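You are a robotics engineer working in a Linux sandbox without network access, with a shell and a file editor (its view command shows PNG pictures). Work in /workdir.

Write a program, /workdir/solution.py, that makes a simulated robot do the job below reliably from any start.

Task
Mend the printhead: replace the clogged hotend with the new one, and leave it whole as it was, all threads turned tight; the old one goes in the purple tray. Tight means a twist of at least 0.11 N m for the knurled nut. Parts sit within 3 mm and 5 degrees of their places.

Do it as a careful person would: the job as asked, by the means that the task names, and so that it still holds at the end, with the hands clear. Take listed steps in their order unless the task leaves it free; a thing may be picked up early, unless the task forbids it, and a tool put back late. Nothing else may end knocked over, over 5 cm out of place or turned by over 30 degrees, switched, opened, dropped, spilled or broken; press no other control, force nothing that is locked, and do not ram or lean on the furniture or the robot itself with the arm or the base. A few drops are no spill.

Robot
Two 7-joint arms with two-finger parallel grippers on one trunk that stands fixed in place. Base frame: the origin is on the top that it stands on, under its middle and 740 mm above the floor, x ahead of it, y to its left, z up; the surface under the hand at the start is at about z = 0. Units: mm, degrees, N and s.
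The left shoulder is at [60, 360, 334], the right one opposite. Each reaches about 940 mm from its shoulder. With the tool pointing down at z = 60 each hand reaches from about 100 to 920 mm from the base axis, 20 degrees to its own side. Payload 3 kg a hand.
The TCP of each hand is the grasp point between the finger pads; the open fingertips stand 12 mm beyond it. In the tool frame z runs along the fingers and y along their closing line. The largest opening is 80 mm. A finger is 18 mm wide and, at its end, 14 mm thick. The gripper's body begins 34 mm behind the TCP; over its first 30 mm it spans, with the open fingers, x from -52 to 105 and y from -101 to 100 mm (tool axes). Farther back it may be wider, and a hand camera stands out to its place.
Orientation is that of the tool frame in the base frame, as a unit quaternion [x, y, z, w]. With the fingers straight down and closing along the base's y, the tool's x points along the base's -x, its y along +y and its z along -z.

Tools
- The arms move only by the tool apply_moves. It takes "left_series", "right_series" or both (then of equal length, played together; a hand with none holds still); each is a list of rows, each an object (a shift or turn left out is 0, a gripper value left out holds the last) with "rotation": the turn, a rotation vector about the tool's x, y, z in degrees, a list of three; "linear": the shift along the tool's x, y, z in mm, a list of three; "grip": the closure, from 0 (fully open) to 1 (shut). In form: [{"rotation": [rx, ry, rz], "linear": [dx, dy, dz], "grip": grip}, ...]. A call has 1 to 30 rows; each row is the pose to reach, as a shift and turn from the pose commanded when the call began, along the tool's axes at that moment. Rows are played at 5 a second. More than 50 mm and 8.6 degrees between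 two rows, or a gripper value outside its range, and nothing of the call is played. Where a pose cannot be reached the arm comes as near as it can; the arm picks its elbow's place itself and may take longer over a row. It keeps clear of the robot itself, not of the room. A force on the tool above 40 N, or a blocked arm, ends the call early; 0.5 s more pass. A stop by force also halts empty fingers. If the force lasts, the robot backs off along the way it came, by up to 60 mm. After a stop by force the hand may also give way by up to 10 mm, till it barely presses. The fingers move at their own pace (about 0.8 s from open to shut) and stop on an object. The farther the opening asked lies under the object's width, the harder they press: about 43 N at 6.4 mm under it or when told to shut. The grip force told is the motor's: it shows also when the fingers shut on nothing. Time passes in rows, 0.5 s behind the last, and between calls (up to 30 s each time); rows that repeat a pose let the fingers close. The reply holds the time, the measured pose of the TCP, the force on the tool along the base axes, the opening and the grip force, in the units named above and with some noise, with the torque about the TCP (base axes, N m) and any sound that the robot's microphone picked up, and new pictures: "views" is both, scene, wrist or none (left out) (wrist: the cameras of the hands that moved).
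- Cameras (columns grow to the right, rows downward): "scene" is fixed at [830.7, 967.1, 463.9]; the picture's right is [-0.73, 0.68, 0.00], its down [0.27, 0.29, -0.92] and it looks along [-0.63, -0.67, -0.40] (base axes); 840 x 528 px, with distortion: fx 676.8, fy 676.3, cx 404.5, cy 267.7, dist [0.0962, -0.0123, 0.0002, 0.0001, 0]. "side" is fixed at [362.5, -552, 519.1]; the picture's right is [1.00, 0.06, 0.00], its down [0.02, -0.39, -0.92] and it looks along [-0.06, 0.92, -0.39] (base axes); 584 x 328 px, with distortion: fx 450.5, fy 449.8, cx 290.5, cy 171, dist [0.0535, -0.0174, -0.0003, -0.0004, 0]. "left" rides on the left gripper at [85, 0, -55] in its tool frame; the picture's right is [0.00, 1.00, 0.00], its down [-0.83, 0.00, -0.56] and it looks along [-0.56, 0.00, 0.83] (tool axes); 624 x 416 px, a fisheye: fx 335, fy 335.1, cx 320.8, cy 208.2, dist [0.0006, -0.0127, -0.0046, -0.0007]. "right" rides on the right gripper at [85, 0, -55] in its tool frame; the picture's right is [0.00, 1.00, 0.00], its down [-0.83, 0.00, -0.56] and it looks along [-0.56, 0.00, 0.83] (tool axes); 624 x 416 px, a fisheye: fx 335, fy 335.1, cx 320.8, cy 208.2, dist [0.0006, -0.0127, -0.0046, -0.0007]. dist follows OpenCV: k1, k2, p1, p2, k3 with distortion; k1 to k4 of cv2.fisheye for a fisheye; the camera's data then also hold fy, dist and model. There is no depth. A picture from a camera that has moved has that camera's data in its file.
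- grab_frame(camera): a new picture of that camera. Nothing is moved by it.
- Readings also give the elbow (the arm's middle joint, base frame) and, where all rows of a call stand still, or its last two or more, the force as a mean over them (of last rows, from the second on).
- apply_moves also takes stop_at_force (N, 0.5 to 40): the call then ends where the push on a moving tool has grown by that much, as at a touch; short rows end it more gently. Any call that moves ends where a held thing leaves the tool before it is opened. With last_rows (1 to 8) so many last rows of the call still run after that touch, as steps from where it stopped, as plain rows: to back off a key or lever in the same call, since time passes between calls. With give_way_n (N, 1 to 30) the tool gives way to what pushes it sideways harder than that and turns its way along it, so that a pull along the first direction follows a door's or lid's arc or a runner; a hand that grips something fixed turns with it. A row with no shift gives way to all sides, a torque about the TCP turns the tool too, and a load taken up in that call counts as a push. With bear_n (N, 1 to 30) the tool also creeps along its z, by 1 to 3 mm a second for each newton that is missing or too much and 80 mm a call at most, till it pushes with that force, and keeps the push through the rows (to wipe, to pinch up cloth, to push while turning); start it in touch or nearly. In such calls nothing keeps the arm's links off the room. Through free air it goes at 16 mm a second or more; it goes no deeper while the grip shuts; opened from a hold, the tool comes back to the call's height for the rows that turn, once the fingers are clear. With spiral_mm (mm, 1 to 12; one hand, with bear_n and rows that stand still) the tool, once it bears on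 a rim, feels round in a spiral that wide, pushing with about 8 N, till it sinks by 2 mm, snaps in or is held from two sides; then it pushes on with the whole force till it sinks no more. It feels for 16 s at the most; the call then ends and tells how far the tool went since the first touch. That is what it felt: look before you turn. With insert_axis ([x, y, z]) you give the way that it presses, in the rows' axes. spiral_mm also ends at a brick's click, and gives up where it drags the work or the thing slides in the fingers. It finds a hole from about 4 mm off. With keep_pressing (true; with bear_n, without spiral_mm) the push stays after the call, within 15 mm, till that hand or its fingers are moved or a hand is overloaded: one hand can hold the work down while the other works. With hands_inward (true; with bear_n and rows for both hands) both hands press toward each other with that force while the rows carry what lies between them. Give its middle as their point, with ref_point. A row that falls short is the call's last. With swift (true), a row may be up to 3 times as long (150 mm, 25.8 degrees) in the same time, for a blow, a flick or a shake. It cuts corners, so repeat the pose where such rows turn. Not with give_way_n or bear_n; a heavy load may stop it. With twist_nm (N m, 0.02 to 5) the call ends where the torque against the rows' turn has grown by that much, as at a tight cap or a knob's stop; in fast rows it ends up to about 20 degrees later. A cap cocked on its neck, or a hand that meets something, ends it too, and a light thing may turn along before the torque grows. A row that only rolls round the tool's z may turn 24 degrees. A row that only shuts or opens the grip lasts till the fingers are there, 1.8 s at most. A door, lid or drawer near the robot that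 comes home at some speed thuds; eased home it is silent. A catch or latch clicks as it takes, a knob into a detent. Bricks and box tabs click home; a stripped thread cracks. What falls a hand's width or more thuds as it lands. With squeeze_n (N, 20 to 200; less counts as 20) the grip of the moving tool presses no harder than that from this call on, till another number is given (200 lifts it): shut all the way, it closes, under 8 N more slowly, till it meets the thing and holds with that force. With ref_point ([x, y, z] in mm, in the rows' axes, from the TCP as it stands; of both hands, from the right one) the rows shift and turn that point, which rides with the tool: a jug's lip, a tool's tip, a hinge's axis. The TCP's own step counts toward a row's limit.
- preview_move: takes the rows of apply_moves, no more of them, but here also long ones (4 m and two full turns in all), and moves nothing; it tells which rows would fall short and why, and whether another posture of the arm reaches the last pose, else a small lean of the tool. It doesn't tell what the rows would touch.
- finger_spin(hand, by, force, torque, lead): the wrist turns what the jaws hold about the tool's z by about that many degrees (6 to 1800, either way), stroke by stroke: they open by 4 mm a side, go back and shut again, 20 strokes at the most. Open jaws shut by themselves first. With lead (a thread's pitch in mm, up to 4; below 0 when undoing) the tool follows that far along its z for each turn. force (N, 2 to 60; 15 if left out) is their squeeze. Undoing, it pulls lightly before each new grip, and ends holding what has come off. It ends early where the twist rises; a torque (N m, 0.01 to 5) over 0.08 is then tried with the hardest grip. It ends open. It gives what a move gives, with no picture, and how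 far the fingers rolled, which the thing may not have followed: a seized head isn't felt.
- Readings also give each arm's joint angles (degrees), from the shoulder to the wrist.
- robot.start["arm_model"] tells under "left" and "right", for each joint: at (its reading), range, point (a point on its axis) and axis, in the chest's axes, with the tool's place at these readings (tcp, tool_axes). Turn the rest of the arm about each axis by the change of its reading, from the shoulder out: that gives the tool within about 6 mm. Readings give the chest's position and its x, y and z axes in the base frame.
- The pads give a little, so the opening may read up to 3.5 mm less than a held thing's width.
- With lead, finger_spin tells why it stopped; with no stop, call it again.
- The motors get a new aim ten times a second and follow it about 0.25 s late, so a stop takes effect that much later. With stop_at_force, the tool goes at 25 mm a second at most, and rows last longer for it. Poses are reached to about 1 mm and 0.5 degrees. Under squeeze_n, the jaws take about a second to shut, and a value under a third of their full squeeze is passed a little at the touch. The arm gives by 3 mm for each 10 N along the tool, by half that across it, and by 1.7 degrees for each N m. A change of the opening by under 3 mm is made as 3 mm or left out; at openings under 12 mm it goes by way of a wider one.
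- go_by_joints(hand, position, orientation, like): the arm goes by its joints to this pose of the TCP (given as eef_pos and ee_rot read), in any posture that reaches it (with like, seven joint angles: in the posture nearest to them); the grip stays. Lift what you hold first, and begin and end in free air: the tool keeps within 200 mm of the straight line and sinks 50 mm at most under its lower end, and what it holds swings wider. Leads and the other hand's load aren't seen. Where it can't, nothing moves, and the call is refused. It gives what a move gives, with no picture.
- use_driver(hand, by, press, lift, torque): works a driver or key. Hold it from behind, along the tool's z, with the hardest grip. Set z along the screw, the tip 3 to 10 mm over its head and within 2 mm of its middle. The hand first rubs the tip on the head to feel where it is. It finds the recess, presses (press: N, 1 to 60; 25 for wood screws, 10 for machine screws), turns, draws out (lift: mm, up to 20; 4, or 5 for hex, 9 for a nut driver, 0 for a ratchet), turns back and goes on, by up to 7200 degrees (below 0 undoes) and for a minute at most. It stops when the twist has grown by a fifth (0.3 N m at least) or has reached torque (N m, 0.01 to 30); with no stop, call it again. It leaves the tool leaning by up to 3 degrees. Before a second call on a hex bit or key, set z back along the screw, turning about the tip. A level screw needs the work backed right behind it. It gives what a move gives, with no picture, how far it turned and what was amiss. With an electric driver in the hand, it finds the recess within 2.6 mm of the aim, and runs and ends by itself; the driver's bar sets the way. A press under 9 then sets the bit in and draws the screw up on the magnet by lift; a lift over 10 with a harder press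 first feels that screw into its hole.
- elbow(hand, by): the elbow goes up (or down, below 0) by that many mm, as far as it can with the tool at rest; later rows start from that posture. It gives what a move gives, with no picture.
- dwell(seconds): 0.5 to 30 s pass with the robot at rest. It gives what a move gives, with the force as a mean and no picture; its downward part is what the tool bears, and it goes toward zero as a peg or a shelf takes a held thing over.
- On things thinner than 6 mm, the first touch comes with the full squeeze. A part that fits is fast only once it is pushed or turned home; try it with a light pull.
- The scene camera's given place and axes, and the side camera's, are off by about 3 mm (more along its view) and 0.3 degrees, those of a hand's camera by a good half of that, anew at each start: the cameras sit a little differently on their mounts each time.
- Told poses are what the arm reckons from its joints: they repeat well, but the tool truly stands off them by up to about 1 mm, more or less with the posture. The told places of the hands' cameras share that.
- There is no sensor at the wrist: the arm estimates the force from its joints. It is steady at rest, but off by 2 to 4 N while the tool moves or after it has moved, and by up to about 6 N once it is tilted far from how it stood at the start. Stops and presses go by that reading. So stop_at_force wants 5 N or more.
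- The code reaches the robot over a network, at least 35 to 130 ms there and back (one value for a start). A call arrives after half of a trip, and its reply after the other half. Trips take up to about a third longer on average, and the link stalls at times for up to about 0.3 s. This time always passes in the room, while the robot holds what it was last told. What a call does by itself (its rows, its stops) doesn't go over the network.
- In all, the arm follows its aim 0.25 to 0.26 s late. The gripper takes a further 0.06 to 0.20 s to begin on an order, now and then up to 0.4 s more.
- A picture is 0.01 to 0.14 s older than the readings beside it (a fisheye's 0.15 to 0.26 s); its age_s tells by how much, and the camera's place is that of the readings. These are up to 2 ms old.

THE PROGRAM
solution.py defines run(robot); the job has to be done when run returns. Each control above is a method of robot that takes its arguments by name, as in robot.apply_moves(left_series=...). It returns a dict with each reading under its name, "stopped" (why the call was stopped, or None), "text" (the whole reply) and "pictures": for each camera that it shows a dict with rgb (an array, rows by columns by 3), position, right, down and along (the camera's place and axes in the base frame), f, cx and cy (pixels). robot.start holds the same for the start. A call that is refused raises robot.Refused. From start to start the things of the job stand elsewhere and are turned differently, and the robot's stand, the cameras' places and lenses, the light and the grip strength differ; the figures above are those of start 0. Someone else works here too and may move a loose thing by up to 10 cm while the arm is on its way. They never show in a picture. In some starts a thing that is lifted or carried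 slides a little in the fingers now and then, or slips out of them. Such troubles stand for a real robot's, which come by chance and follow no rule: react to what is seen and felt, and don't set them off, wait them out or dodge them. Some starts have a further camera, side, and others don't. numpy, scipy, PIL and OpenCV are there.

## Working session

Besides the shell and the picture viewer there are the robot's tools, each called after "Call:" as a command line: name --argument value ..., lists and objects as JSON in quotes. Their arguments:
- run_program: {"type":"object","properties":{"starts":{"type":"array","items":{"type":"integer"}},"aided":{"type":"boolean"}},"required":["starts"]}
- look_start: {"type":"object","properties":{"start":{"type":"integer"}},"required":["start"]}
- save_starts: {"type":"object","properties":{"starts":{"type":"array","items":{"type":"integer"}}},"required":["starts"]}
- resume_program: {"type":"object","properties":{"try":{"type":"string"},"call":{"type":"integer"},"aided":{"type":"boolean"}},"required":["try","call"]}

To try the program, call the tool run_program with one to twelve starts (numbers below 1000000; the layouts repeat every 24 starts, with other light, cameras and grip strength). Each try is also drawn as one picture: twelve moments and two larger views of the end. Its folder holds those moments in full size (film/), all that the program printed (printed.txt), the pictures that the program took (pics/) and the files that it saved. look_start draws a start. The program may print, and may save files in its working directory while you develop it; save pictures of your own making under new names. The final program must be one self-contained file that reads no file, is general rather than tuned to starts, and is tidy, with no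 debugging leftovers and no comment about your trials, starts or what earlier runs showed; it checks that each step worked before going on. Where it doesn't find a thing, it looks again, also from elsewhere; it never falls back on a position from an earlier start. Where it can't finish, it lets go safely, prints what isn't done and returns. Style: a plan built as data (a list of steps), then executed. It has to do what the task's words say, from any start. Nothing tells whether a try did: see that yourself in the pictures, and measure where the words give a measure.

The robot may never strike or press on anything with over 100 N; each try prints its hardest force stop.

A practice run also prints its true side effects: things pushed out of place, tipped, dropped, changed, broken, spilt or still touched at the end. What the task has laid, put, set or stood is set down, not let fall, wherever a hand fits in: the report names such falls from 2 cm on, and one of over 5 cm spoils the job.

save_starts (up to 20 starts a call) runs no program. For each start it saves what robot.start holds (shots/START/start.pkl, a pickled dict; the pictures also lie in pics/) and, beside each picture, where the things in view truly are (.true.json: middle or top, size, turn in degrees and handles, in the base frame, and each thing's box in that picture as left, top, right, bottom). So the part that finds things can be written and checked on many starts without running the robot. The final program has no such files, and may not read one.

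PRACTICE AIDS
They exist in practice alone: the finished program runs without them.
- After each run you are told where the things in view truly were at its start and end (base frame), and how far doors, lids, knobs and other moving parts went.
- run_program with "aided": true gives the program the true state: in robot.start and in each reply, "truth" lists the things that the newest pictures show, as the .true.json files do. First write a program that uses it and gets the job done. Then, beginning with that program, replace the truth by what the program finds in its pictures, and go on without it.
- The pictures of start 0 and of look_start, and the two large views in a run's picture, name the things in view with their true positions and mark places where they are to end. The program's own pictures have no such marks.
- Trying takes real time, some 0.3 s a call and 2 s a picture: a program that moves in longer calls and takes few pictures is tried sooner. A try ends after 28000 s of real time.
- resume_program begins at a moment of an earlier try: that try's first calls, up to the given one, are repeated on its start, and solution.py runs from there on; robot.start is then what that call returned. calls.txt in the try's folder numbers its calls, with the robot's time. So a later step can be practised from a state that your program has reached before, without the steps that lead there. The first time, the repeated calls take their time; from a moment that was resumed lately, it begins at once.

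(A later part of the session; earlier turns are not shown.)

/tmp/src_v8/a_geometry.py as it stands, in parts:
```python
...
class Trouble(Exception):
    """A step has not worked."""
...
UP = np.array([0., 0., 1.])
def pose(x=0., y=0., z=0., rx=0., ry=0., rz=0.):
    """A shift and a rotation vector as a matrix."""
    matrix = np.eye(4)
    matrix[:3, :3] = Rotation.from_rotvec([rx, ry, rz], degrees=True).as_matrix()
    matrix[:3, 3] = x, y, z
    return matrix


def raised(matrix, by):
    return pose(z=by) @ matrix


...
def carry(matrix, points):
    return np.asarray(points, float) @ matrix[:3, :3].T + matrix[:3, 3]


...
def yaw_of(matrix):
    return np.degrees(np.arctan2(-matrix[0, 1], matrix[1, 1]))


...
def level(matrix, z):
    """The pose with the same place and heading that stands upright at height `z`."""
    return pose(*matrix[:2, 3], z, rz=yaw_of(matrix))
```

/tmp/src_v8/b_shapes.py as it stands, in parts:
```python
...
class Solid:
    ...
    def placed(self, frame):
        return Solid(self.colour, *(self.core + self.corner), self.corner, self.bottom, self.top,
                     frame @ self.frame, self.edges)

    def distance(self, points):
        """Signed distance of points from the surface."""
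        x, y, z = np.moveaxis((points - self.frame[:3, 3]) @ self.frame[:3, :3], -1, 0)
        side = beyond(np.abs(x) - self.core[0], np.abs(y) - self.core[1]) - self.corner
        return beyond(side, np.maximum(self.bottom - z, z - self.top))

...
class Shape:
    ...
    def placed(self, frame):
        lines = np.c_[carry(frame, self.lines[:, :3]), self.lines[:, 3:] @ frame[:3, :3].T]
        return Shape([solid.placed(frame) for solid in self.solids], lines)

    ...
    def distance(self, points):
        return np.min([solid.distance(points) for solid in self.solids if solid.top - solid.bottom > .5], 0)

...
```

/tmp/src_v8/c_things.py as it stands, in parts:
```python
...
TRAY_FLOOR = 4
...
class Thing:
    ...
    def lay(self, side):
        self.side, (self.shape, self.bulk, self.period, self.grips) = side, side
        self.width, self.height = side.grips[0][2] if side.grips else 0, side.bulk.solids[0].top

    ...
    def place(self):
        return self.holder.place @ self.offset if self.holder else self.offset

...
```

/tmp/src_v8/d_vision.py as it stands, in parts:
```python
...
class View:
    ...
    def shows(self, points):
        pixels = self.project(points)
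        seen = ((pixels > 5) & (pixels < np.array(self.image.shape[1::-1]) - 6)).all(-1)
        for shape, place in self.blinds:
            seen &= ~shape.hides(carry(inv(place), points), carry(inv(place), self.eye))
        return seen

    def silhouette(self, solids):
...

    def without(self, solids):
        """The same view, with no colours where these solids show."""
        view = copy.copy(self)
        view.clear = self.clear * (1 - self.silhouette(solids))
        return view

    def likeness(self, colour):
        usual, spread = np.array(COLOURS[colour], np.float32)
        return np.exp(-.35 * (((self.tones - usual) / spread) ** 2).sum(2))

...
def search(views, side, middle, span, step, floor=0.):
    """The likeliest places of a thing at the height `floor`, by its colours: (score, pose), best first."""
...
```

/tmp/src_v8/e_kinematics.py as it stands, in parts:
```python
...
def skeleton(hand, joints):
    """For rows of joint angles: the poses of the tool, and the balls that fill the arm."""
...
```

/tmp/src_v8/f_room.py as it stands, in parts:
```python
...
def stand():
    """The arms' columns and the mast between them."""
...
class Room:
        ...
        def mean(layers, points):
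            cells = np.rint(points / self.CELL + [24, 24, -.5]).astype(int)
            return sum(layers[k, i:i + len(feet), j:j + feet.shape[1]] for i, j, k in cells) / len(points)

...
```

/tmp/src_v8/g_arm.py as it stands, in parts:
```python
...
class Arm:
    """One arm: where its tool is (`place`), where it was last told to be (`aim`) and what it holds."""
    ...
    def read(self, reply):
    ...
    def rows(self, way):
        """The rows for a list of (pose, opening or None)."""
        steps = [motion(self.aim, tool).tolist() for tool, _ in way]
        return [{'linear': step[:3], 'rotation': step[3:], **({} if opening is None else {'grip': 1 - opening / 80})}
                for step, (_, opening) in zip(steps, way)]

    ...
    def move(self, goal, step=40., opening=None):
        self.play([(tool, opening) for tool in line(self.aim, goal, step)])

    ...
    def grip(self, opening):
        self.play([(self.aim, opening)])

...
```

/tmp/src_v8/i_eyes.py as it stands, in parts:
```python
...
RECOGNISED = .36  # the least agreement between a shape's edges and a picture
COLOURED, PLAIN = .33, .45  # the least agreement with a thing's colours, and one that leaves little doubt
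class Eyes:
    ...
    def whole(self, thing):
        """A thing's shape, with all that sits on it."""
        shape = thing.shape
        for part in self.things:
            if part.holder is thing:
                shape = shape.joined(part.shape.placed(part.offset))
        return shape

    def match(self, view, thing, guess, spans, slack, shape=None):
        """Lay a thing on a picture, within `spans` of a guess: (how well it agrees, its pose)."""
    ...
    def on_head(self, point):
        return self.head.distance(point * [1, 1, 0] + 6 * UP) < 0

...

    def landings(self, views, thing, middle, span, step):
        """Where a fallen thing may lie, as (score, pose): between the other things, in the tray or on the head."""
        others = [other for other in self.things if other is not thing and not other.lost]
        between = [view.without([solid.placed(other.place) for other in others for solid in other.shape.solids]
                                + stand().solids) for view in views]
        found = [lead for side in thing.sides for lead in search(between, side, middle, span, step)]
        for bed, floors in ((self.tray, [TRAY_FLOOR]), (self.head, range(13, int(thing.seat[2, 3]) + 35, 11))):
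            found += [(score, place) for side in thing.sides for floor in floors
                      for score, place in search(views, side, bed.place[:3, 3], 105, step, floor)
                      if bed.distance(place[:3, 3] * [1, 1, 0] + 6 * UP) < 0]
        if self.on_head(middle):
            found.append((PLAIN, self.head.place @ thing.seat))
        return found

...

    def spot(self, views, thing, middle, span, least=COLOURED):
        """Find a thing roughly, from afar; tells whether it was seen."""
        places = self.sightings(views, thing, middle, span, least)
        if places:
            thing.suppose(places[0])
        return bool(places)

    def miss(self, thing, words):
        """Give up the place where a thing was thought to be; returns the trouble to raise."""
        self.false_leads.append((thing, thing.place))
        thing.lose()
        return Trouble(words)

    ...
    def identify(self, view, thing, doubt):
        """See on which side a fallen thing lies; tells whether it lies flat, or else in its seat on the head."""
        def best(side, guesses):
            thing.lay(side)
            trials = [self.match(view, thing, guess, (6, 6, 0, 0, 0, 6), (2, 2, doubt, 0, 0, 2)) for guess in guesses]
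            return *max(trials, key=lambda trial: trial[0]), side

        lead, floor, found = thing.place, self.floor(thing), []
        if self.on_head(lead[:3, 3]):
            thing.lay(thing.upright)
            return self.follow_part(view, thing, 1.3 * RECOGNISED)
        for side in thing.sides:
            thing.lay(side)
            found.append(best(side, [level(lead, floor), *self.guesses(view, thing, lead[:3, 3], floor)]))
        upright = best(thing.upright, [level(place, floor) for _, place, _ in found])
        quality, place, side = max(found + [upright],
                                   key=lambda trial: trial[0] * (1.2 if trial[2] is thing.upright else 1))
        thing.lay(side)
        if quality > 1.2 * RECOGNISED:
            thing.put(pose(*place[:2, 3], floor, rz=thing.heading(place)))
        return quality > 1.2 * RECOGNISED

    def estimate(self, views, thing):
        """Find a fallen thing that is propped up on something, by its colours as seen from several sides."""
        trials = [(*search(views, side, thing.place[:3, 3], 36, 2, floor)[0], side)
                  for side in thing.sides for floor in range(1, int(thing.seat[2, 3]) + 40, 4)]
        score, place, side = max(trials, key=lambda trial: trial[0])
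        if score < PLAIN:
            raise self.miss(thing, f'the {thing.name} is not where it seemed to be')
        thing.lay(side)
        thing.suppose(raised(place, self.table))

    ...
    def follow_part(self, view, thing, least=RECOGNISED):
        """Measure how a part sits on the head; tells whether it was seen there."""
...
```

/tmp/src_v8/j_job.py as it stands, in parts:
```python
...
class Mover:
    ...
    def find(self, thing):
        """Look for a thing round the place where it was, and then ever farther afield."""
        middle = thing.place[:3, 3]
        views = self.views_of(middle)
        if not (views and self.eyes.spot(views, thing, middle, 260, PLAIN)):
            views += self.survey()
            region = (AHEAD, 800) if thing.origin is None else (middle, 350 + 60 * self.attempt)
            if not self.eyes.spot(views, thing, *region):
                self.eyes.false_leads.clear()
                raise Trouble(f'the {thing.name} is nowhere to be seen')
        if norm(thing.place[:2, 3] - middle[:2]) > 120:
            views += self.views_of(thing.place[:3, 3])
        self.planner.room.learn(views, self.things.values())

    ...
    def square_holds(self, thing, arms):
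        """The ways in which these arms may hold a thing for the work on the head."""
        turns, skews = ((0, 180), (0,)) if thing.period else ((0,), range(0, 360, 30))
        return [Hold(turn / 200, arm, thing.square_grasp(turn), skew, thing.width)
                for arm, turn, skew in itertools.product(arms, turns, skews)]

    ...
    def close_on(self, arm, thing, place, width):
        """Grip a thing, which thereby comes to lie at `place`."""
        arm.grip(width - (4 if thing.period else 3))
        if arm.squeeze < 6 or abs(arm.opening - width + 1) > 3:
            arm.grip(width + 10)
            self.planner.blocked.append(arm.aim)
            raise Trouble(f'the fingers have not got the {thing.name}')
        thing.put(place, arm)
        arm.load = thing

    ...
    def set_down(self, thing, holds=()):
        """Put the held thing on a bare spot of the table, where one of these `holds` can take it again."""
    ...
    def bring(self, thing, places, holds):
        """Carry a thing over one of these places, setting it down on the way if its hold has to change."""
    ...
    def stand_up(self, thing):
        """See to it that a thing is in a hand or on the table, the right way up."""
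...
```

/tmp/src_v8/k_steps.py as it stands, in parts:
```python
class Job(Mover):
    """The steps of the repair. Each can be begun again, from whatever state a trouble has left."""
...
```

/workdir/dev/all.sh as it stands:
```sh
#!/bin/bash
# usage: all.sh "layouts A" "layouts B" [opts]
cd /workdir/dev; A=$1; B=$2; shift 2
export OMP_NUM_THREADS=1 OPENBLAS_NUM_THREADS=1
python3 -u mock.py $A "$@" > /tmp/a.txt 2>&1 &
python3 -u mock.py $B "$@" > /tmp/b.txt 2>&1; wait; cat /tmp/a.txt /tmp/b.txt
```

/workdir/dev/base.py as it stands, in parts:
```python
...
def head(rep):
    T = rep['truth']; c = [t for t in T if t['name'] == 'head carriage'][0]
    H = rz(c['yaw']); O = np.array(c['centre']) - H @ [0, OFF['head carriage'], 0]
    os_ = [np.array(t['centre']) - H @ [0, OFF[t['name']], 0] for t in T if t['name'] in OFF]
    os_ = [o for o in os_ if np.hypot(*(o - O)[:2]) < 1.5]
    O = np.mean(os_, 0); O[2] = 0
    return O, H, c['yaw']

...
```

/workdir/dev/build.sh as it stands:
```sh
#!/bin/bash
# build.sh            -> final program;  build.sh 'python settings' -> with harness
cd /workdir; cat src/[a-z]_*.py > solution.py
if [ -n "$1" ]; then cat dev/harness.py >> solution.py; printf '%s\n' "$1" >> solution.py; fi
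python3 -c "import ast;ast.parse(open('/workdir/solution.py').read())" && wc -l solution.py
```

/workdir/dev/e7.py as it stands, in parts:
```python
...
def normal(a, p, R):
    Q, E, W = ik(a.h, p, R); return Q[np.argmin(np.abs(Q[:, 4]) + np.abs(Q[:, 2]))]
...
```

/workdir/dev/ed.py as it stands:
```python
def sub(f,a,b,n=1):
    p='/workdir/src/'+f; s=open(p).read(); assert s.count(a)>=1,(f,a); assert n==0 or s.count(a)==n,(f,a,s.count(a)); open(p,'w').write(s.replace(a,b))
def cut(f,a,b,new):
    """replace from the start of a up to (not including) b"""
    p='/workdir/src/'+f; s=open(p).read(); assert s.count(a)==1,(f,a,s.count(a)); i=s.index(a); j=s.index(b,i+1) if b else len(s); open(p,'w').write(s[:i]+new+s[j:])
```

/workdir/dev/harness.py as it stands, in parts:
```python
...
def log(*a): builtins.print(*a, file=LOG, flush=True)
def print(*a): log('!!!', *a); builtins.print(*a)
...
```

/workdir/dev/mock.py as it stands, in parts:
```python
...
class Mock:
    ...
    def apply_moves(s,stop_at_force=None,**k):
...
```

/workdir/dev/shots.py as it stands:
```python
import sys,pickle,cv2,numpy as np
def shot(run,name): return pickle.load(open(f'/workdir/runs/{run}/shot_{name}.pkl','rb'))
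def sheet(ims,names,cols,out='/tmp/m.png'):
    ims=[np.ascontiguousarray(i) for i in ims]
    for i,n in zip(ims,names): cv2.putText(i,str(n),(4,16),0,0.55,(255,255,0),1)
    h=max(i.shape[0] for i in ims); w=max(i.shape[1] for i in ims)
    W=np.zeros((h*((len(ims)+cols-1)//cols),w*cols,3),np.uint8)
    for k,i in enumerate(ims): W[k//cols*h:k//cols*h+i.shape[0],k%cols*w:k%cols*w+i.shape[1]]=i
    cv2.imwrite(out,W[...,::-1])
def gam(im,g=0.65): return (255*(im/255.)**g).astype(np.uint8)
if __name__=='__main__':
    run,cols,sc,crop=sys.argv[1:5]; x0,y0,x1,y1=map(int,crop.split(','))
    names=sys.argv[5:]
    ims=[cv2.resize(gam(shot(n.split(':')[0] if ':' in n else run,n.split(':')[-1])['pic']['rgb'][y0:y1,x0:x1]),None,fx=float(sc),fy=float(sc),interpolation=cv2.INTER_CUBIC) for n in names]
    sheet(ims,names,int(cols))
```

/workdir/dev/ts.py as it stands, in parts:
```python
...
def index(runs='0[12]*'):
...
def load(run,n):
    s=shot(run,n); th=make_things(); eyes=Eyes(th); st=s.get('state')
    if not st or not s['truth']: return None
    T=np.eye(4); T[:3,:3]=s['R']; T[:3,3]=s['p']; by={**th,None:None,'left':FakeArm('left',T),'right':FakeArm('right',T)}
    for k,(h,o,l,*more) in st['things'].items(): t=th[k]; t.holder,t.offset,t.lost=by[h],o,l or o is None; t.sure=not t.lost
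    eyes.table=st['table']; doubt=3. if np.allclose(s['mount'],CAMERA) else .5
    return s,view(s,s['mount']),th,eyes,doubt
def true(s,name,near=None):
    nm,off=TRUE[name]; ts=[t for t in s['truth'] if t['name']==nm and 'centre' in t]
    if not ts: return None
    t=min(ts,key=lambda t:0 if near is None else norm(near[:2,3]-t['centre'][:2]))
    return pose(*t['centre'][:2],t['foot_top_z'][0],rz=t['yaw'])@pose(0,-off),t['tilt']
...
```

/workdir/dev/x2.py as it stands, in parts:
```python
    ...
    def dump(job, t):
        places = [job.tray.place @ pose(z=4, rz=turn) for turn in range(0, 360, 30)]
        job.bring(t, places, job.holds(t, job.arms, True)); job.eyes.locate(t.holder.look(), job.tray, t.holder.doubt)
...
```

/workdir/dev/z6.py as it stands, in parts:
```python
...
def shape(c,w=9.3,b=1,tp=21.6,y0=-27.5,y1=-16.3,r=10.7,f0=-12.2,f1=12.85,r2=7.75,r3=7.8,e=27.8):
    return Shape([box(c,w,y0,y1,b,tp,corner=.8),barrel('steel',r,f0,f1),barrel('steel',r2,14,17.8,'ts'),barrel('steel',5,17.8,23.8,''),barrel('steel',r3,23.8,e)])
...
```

```bash
cd /workdir/dev; cat > ae2.py <<'EOF'
from ts import *
run='026_start306'
Ls=[load(run,n) for n in (18,19,20)]; s,v,th,eyes,doubt=Ls[-1]; t=th['grille']; t.lost=t.fallen=True; views=[L[1] for L in Ls]
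found=eyes.landings(views,t,t.place[:3,3],260,2.9)
print(t.place[:3,3])
for sc,p in sorted(found,key=lambda f:-f[0])[:14]: print('%.2f'%sc,p[:3,3],round(yaw_of(p)))
EOF
python3 ae2.py; python3 shots.py 026_start306 3 0.9 0,0,624,300 18 19 20 24 25 26
```

```text
[306.42 -76.85   0.  ]
0.91 [418.85 329.66  13.  ] -80
0.89 [407.25 312.26  24.  ] -80
0.87 [398.55 294.86  35.  ] -80
0.85 [386.95 274.56  46.  ] -80
0.81 [307.42 -84.55   0.  ] 30
0.81 [307.42 -84.55   0.  ] 30
0.80 [375.35 257.16  57.  ] -80
0.74 [400.22  77.85   0.  ] 130
0.74 [ 313.22 -101.95    0.  ] -150
0.73 [421.75 352.86  13.  ] 100
0.73 [421.75 352.86  13.  ] 100
0.71 [374.12 115.55   0.  ] 130
0.70 [413.05 335.46  24.  ] 10
0.70 [413.05 335.46  24.  ] 10
```

View /tmp/m.png

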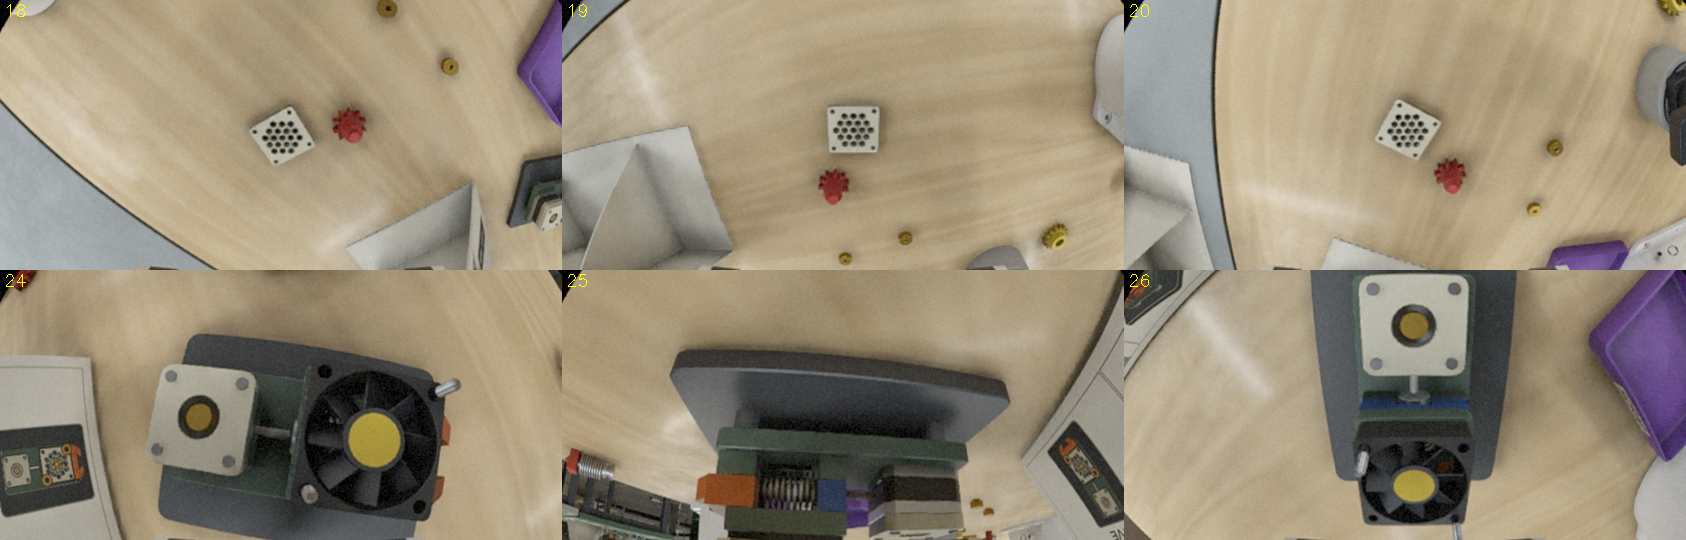

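```bash
cd /workdir/dev; cat > ae3.py <<'EOF'
"""ranking of leads for fallen things, on saved search views"""
from ts import *
I=[r for r in index('0[12]*') if 'views_of' in r[2]]; groups=[]
for r in I:
    if groups and groups[-1][-1][0]==r[0] and groups[-1][-1][1]==r[1]-1 and len(groups[-1])<3: groups[-1].append(r)
    else: groups.append([r])
part=int(sys.argv[1]); rng=np.random.default_rng(part); out=[]
for g in groups[part::2]:
    Ls=[load(r[0],r[1]) for r in g]
    if not all(Ls): continue
    s,v,th,eyes,doubt=Ls[-1]; views=[L[1] for L in Ls]; S={'truth':sum([L[0]['truth'] for L in Ls],[])}; c=np.mean([L[0]['p'] for L in Ls],0)
    for name,t in th.items():
        if t.seat is None or t.holder is th['carriage'] and not t.lost: continue
        tr=true(S,name,t.place)
        if not tr or norm(tr[0][:2,3]-c[:2])>200 or 'nut' in name and not t.lost and norm((tr[0]-t.place)[:2,3])>10: continue
        keep=t.holder,t.offset,t.lost; t.holder=None; t.lost=t.fallen=True; mid=tr[0][:3,3]*[1,1,0]+np.r_[rng.normal(0,50,2),0]; t.offset=pose(*mid)
        others=[o for o in eyes.things if o is not t and not o.lost]
        between=[w.without([so.placed(o.place) for o in others for so in o.shape.solids]+stand().solids) for w in views]
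        step=np.clip(max(t.radius/12,260/200),2,6); leads=[]; t0=time.time()
        for k,side in enumerate(t.sides):
            leads+=[(sc,p,k,0) for sc,p in search(between,side,mid,260,step)]
            for bed,floors in ((eyes.tray,[TRAY_FLOOR]),(eyes.head,range(13,int(t.seat[2,3])+35,11))):
                if norm(bed.place[:2,3]-mid[:2])<330:
                    leads+=[(sc,p,k,1+(bed is eyes.head)) for f in floors for sc,p in search(views,side,bed.place[:3,3],105,step,f) if bed.distance(p[:3,3]*[1,1,0]+6*UP)<0]
        leads=sorted([l for l in leads if l[0]>.25],key=lambda l:-l[0]); rows=[]; t1=time.time()
        for sc,p,k,b in [l for l in leads if not l[3]]+[l for l in leads if l[3]][:4]:
            t.lay(t.sides[k]); qs=[eyes.match(w,t,raised(p,eyes.table),(4,4,0,0,0,6),(2,2,2,0,0,2))[0] for w in views]
            rows.append((sc,np.mean(qs),max(qs),k,b,norm(p[:2,3]-mid[:2]),norm((p-tr[0])[:2,3])))
        t.lay(t.upright); t.holder,t.offset,t.lost=keep; t.fallen=False
        out.append((g[0][:2],name,tr[1],round(tr[0][2,3]),np.array(rows)))
        R=np.array(rows); ok=R[:,6]<14 if len(R) else []
        f=lambda m: '%.2f/%.2f'%(R[m,0].max(),R[m,2].max()) if len(R) and m.any() else '-'
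        print(g[0][0],g[0][1],name,'tilt',tr[1],'z',round(tr[0][2,3]),'true',f(ok),'false table',f(~ok&(R[:,4]==0)) if len(R) else '','beds',f(~ok&(R[:,4]>0)) if len(R) else '','%.0f+%.0fs'%(t1-t0,time.time()-t1),flush=True)
pickle.dump(out,open('/tmp/ae3_%d.pkl'%part,'wb'))
EOF
export OMP_NUM_THREADS=1; (timeout 550 python3 ae3.py 0 > /tmp/a.txt 2>&1 & timeout 550 python3 ae3.py 1 > /tmp/b.txt 2>&1; wait); cat /tmp/a.txt /tmp/b.txt | sort -k3,4 | cut -c1-130
```

```text
026_start294 32 duct tilt 0 z 0 true 0.58/0.34 false table 0.54/0.18 beds - 1+0s
024_start243 16 front nut tilt 0 z 0 true 0.84/0.90 false table 0.84/0.88 beds 0.50/0.50 3+0s
025_start281 48 front nut tilt 0 z 0 true 0.83/0.94 false table 0.28/0.27 beds 0.41/0.46 3+0s
026_start306 18 front nut tilt 0 z 0 true 0.88/0.90 false table 0.64/0.56 beds 0.26/0.00 3+0s
024_start243 36 grille tilt 0 z 0 true 0.80/0.79 false table 0.78/0.37 beds - 2+0s
024_start246 32 grille tilt 0 z 0 true 0.87/0.82 false table 0.76/0.39 beds - 1+1s
024_start246 41 grille tilt 0 z 0 true 0.87/0.84 false table 0.77/0.38 beds - 1+1s
024_start246 50 grille tilt 0 z 0 true 0.87/0.84 false table 0.76/0.42 beds - 1+1s
024_start246 59 grille tilt 0 z 0 true 0.86/0.82 false table 0.76/0.39 beds - 1+1s
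024_start246 68 grille tilt 0 z 0 true 0.87/0.80 false table 0.76/0.43 beds - 1+1s
024_start246 77 grille tilt 0 z 0 true 0.87/0.82 false table 0.76/0.46 beds - 1+1s
024_start246 86 grille tilt 0 z 0 true 0.87/0.82 false table 0.76/0.43 beds - 1+1s
025_start281 48 grille tilt 0 z 84 true 0.84/0.20 false table 0.75/0.26 beds 0.88/0.38 3+1s
026_start294 32 grille tilt 0 z 0 true 0.84/0.94 false table 0.73/0.35 beds - 1+0s
026_start306 18 grille tilt 0 z 0 true 0.82/0.93 false table 0.75/0.24 beds - 1+1s
024_start243 36 new hotend tilt 180 z 0 true 0.71/0.56 false table 0.32/0.25 beds - 3+0s
026_start294 32 new hotend tilt 98 z -1 true 0.63/0.63 false table 0.27/0.18 beds - 1+0s
026_start299 33 new hotend tilt 0 z 0 true 0.67/0.53 false table 0.31/0.23 beds - 1+0s
024_start243 16 rear nut tilt 0 z 0 true 0.84/0.88 false table 0.28/0.41 beds 0.50/0.50 4+1s
026_start306 18 rear nut tilt 0 z 0 true 0.71/0.89 false table 0.66/0.48 beds - 1+0s
024_start246 32 shroud tilt 0 z 0 true 0.61/0.92 false table 0.63/0.25 beds - 1+0s
024_start246 41 shroud tilt 0 z 0 true 0.63/0.93 false table 0.62/0.42 beds - 1+1s
024_start246 50 shroud tilt 0 z 0 true 0.63/0.92 false table 0.63/0.27 beds - 1+1s
024_start246 59 shroud tilt 0 z 0 true 0.63/0.94 false table 0.61/0.38 beds - 0+0s
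024_start246 68 shroud tilt 0 z 0 true 0.64/0.94 false table 0.62/0.31 beds - 1+0s
024_start246 77 shroud tilt 0 z 0 true 0.62/0.87 false table 0.62/0.39 beds - 0+1s
024_start246 86 shroud tilt 0 z 0 true 0.61/0.93 false table 0.63/0.36 beds - 1+1s
026_start294 32 shroud tilt 0 z 0 true 0.50/0.97 false table 0.49/0.35 beds - 1+1s
026_start299 33 shroud tilt 0 z 0 true 0.55/0.98 false table 0.56/0.47 beds 0.82/0.56 2+1s
```

```bash
cd /workdir/dev; python3 - <<'EOF'
from ed import *
cut('d_vision.py', "    def without(self, solids):", "    def likeness(", '''    def without(self, solids, colours=None):
        """The same view, with nothing to see where these solids show; with `colours`, only where they show in those."""
        view, hidden = copy.copy(self), np.zeros(self.clear.shape, bool)
        for solid in sorted(solids, key=lambda solid: carry(solid.frame, solid.top * UP)[2]):
            if solid.colour or not colours:
                hidden[self.silhouette([solid]) > 0] = not colours or solid.colour in colours
        view.clear = self.clear * ~hidden
        return view

''')
cut('i_eyes.py', "    def landings(", "    def spot(", '''    def other_solids(self, thing):
        return [solid.placed(other.place) for other in self.things if other is not thing and not other.lost
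                for solid in other.shape.solids]

    def without_lookalikes(self, views, thing):
        """The views, less what the other things show of this one's colours."""
        colours = {solid.colour for solid in thing.shape.solids} - {None}
        return [view.without(self.other_solids(thing), colours) for view in views]

    def landings(self, views, thing, middle, span, step):
        """Where a fallen thing may lie, as (score, pose): between the other things, in the tray or on the head."""
        def checked(score, place, side):
            showing = [view for view in views if view.shows(place[None, :3, 3]).all()]
            if showing and score > .8 * COLOURED:
                thing.lay(side)
                view = min(showing, key=lambda view: norm(view.eye - place[:3, 3]))
                quality = self.match(view, thing, place, (4, 4, 0, 0, 0, 6), (2, 2, 2, 0, 0, 2))[0]
                score += max(quality - RECOGNISED, 0)
            return score, place

        between = [view.without(self.other_solids(thing) + stand().solids) for view in views]
        found = [(*lead, side) for side in thing.sides for lead in search(between, side, middle, span, step)]
        upon = self.without_lookalikes(views, thing)
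        for bed, floors in ((self.tray, [TRAY_FLOOR]), (self.head, range(13, int(thing.seat[2, 3]) + 35, 11))):
            if bed.distance(middle) < span:
                found += [(score, place, side) for side in thing.sides for floor in floors
                          for score, place in search(upon, side, bed.place[:3, 3], 105, step, floor)
                          if bed.distance(place[:3, 3] * [1, 1, 0] + 6 * UP) < 0]
        if self.on_head(middle):
            found.append((PLAIN, level(self.head.place, 0) @ thing.seat, thing.upright))
        found = [checked(*lead) for lead in found]
        thing.lay(thing.upright)
        return found

    def sightings(self, views, thing, middle, span, least=COLOURED):
        """Places within `span` of a point where a thing's colours show, the likeliest first."""
        def misses(place):
            return sum(lead is thing and norm((there - place)[:2, 3]) < 20 for lead, there in self.false_leads)

        def rank(lead):
            return .3 * misses(lead[1]) + thing.fallen * min(norm(lead[1][:2, 3] - middle[:2]), 250) / 1000 - lead[0]

        step = np.clip(max(thing.radius / 12, span / 200), 2, 6)
        if thing.lost and thing.fallen:
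            found = self.landings(views, thing, middle, span, step)
        else:
            taken = [other for other in self.things if other is not thing and not (other.holder or other.lost)]
            found = [(score, place) for score, place
                     in search(views, thing.side._replace(shape=self.whole(thing)), middle, span, step)
                     if all(other.distance(place[:3, 3] + 5 * UP) > 3 for other in taken)]
        return [raised(place, self.table) for score, place in sorted(found, key=rank)
                if score >= least and misses(place) < 2]

''')
sub('i_eyes.py', """            thing.lay(thing.upright)
            return self.follow_part(view, thing, 1.3 * RECOGNISED)
""", """            thing.lay(thing.upright)
            in_view = view.shows(carry(self.head.place @ thing.seat, [thing.height * UP])).all()
            return in_view and self.follow_part(view, thing, 1.3 * RECOGNISED)
""")
sub('i_eyes.py', """        trials = [(*search(views, side, thing.place[:3, 3], 36, 2, floor)[0], side)
""", """        views = self.without_lookalikes(views, thing)
        trials = [(*search(views, side, thing.place[:3, 3], 36, 2, floor)[0], side)
""")
sub('j_job.py', """        if arm.squeeze < 6 or abs(arm.opening - width + 1) > 3:
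            arm.grip(width + 10)
            self.planner.blocked.append(arm.aim)
            raise Trouble(f'the fingers have not got the {thing.name}')
""", """        if arm.squeeze < 6 or not -4 < arm.opening - width < 3.5:
            arm.grip(min(max(arm.opening, width) + 10, 80))
            self.planner.blocked.append(arm.aim)
            raise self.eyes.miss(thing, f'the fingers have not got the {thing.name}')
""")
sub('j_job.py', "        if not (views and self.eyes.spot(views, thing, middle, 260, PLAIN)):", "        if self.attempt > 3 or not (views and self.eyes.spot(views, thing, middle, 260, PLAIN)):")
EOF
grep -n "def cut" -A8 ed.py; grep -n "\.without(" ../src/*.py; grep -h "grip<close_on" ../runs/02[2-6]*/log.txt | grep -o " w [0-9.]* [0-9.]*" | awk '{printf "%.0f\n",$2}' | sort -n | uniq -c | tr '\n' ';'
```

```text
3:def cut(f,a,b,new):
4-    """replace from the start of a up to (not including) b"""
5-    p='/workdir/src/'+f; s=open(p).read(); assert s.count(a)==1,(f,a,s.count(a)); i=s.index(a); j=s.index(b,i+1) if b else len(s); open(p,'w').write(s[:i]+new+s[j:])
../src/i_eyes.py:49:        return [view.without(self.other_solids(thing), colours) for view in views]
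../src/i_eyes.py:62:        between = [view.without(self.other_solids(thing) + stand().solids) for view in views]
     20 17;      6 18;      5 19;     51 21;      2 22;      7 29;      2 32;     25 42;      7 46;     33 49;     21 50;     26 51;     53 52;      2 53;      7 60;      1 62;
```

```bash
cd /workdir/dev; cat > ae4.py <<'EOF'
"""first lead for fallen things, on saved search views"""
from ts import *
I=[r for r in index('0[12]*') if 'views_of' in r[2]]; groups=[]
for r in I:
    if groups and groups[-1][-1][0]==r[0] and groups[-1][-1][1]==r[1]-1 and len(groups[-1])<3: groups[-1].append(r)
    else: groups.append([r])
part=int(sys.argv[1]); rng=np.random.default_rng(part); out=[]
for g in [g for g in groups if not (g[0][0]=='024_start246' and g[0][1]>45)][part::2]:
    Ls=[load(r[0],r[1]) for r in g]
    if not all(Ls): continue
    s,v,th,eyes,doubt=Ls[-1]; views=[L[1] for L in Ls]; S={'truth':sum([L[0]['truth'] for L in Ls],[])}; c=np.mean([L[0]['p'] for L in Ls],0)
    for name,t in th.items():
        if t.seat is None or t.holder is th['carriage'] and not t.lost and name!='grille': continue
        tr=true(S,name,t.place)
        if not tr or norm(tr[0][:2,3]-c[:2])>200 or 'nut' in name and not t.lost and norm((tr[0]-t.place)[:2,3])>10: continue
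        keep=t.holder,t.offset,t.lost; t.holder=None; t.lost=t.fallen=True; mid=tr[0][:3,3]*[1,1,0]+np.r_[rng.normal(0,40,2),0]; t.offset=pose(*mid); t0=time.time()
        ps=eyes.sightings(views,t,mid,260,PLAIN)
        print(g[0][0],g[0][1],name,'tilt',tr[1],'z',round(tr[0][2,3]),'errs',[round(norm((p-tr[0])[:2,3])) for p in ps[:6]],len(ps),'%.0fs'%(time.time()-t0),flush=True)
        t.holder,t.offset,t.lost=keep; t.fallen=False
EOF
export OMP_NUM_THREADS=1; (timeout 550 python3 ae4.py 0 > /tmp/a.txt 2>&1 & timeout 550 python3 ae4.py 1 > /tmp/b.txt 2>&1; wait); cat /tmp/a.txt /tmp/b.txt | sort -k3,4 | cut -c1-130
```

```text
026_start294 32 duct tilt 0 z 0 errs [14, 12, 16] 3 1s
024_start243 16 front nut tilt 0 z 0 errs [2, 2, 2, 147, 147, 147] 7 3s
025_start281 48 front nut tilt 0 z 0 errs [3, 1, 1] 3 3s
026_start306 18 front nut tilt 0 z 0 errs [1, 1, 1, 307, 328, 327] 6 3s
024_start243 16 grille tilt 0 z 84 errs [3, 10, 0, 40, 40, 10] 46 4s
024_start243 36 grille tilt 0 z 0 errs [1, 1, 23, 149, 227, 241] 9 3s
024_start246 32 grille tilt 0 z 0 errs [2, 2, 16, 154, 169, 169] 9 1s
024_start246 41 grille tilt 0 z 0 errs [2, 2, 17, 154, 167, 167] 9 1s
025_start281 48 grille tilt 0 z 84 errs [4, 3, 19, 6, 4, 20] 49 4s
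026_start294 32 grille tilt 0 z 0 errs [1, 1, 17, 188, 176, 199] 9 1s
026_start306 18 grille tilt 0 z 0 errs [1, 1, 16, 188, 210, 249] 9 1s
024_start243 36 new hotend tilt 180 z 0 errs [8, 5] 2 2s
026_start294 32 new hotend tilt 98 z -1 errs [7, 7] 2 1s
026_start299 33 new hotend tilt 0 z 0 errs [2, 4] 2 1s
024_start243 16 rear nut tilt 0 z 0 errs [2, 2, 0, 145, 74] 5 3s
026_start306 18 rear nut tilt 0 z 0 errs [2, 1, 1, 262, 250, 261] 9 1s
024_start246 32 shroud tilt 0 z 0 errs [3, 1, 27, 42, 14, 41] 6 1s
024_start246 41 shroud tilt 0 z 0 errs [2, 2, 26, 15, 45, 40] 6 1s
026_start294 32 shroud tilt 0 z 0 errs [1, 1, 40, 27, 43] 5 1s
026_start299 33 shroud tilt 0 z 0 errs [4, 4, 17, 41, 40, 173] 10 3s
```

```bash
cd /workdir/dev; cat > drops.py <<'EOF'
# ---- practice only: let go of the load on the way, to exercise the recovery
RNG = np.random.default_rng(int(os.getcwd().split('start')[-1]))
DROP = dict(left=0, skip=0, near=False)
def let_fall(arm, way):
    way = arm.place[:3, :3].T @ way; side = arm.hand + '_series'; was = arm.opening
    SPY.apply_moves(**{side: [{'linear': (way * (k + 1) / 3).tolist(), 'grip': 1 - min(was + 6, 80) / 80} for k in range(3)]})
    log('>>> DROPPED', arm.load.name, 'from', arm.place[:3, 3].round(), 'way', (arm.place[:3, :3] @ way).round(), 'head at', SPY.job.head.place[:2, 3].round())
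    DROP['left'] -= 1; DROP['skip'] = RNG.integers(0, 4)
    arm.read(SPY.apply_moves(**{side: [{'grip': 1 - (was - 3) / 80}]}))
_go, _rise = Arm.go, Arm.rise
def go(self, joints):
    if self.load and self.load.seat is not None and DROP['left'] > 0:
        ends = skeleton(self.hand, np.array([self.joints, joints]))[0][:, :3, 3]; far = norm((ends[1] - ends[0])[:2]); head = SPY.job.head.place[:2, 3]
        at = [norm(end[:2] - head) < 40 for end in ends]
        if far > 60 and (DROP['skip'] <= 0 or any(at)):
            length = RNG.uniform(40, min(130, far)); share = RNG.uniform(0, 1 - length / far)
            if DROP['near'] and any(at): length = RNG.uniform(20, 60); share = RNG.uniform(0, 25) / far if at[0] else max(1 - (length + RNG.uniform(0, 40)) / far, 0)
            if share * far < 8 or _go(self, self.joints + share * (joints - self.joints)):
                ahead = skeleton(self.hand, (self.joints + (joints - self.joints) * min(length / (far * (1 - share)), 1))[None])[0][0][:3, 3]
                let_fall(self, np.clip((ahead - self.place[:3, 3]) * [1, 1, 0], -100, 100))
        DROP['skip'] -= far > 60
    return _go(self, joints)
def rise(self):
    if self.load and self.load.seat is not None and DROP['left'] > 0 and self.hover > self.aim[2, 3] + 15 and RNG.random() < (.5 if DROP['near'] else .1):
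        self.move(raised(self.aim, (self.hover - self.aim[2, 3]) * RNG.uniform(.4, .8)), 25); let_fall(self, np.array([0, 0, 15.]))
    _rise(self)
Arm.go, Arm.rise = go, rise
_perform = perform
def perform(job, step, name, words):
    DROP.update(left=(name != 'carriage') * (1 + (name == 'new hotend')), skip=RNG.integers(0, 2), near=RNG.random() < .35)
    ok = _perform(job, step, name, words)
    if not ok: print('STEP FAILED', words); DROP['left'] = 0; _perform(job, Job.empty_hands, 'carriage', 'empty')
    return ok or step in (Job.undo, Job.take_off, Job.discard) and job.things[name].holder is not job.head
def EXTRA(job):
    for name in ('rear nut', 'front nut'):
        perform(job, lambda job, nut: (job.stand_up(nut), job.bring(nut, [job.head.place @ nut.seat @ pose(rz=t) for t in range(0, 360, 30)], job.square_holds(nut, job.team)), job.set_down(nut)), name, 'carry the ' + name)
STOP = 17
EOF
cd /workdir; dev/all.sh "13" "8" slip=0.12 tip=1 move=2 | tail; dev/build.sh "$(cat dev/drops.py)"; cp -r src /tmp/src_v9
```

```text
13 OK  ['right'] sim 676 calls 357 swings 53 pics 54 strokes 42 cpu 33 max 6 leaflet 39 carried s [15.4  0.   0.2] top 159 slid 
8 OK  ['right'] sim 673 calls 356 swings 52 pics 54 strokes 42 cpu 37 max 8 leaflet 50 carried s [13.9  0.   0. ] top 165 slid 
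2290 solution.py
```

```bash
cd /workdir/dev; sed -i "s/\[{'linear': (way \* (k + 1) \/ 3).tolist(), 'grip'/[{'linear': (way * (k + 1) \/ 3).tolist(), 'rotation': [0, 0, 0], 'grip'/; s/\[{'grip': 1 - (was - 3) \/ 80}\]/[{'linear': [0, 0, 0], 'rotation': [0, 0, 0], 'grip': 1 - (was - 3) \/ 80}]/" drops.py; grep -n "rotation" drops.py | cut -c1-200; cd /workdir; dev/build.sh "$(cat dev/drops.py)"; mkdir -p /tmp/x_start313 && cd /tmp/x_start313 && python3 -c "
import runpy; g=runpy.run_path('/workdir/solution.py'); print(g['STOP'], g['perform'], g['EXTRA'])"
```

```text
6:    SPY.apply_moves(**{side: [{'linear': (way * (k + 1) / 3).tolist(), 'rotation': [0, 0, 0], 'grip': 1 - min(was + 6, 80) / 80} for k in range(3)]})
9:    arm.read(SPY.apply_moves(**{side: [{'linear': [0, 0, 0], 'rotation': [0, 0, 0], 'grip': 1 - (was - 3) / 80}]}))
2290 solution.py
17 <function perform at 0x7ff7aa79e520> <function EXTRA at 0x7ff7aa79e5c0>
```

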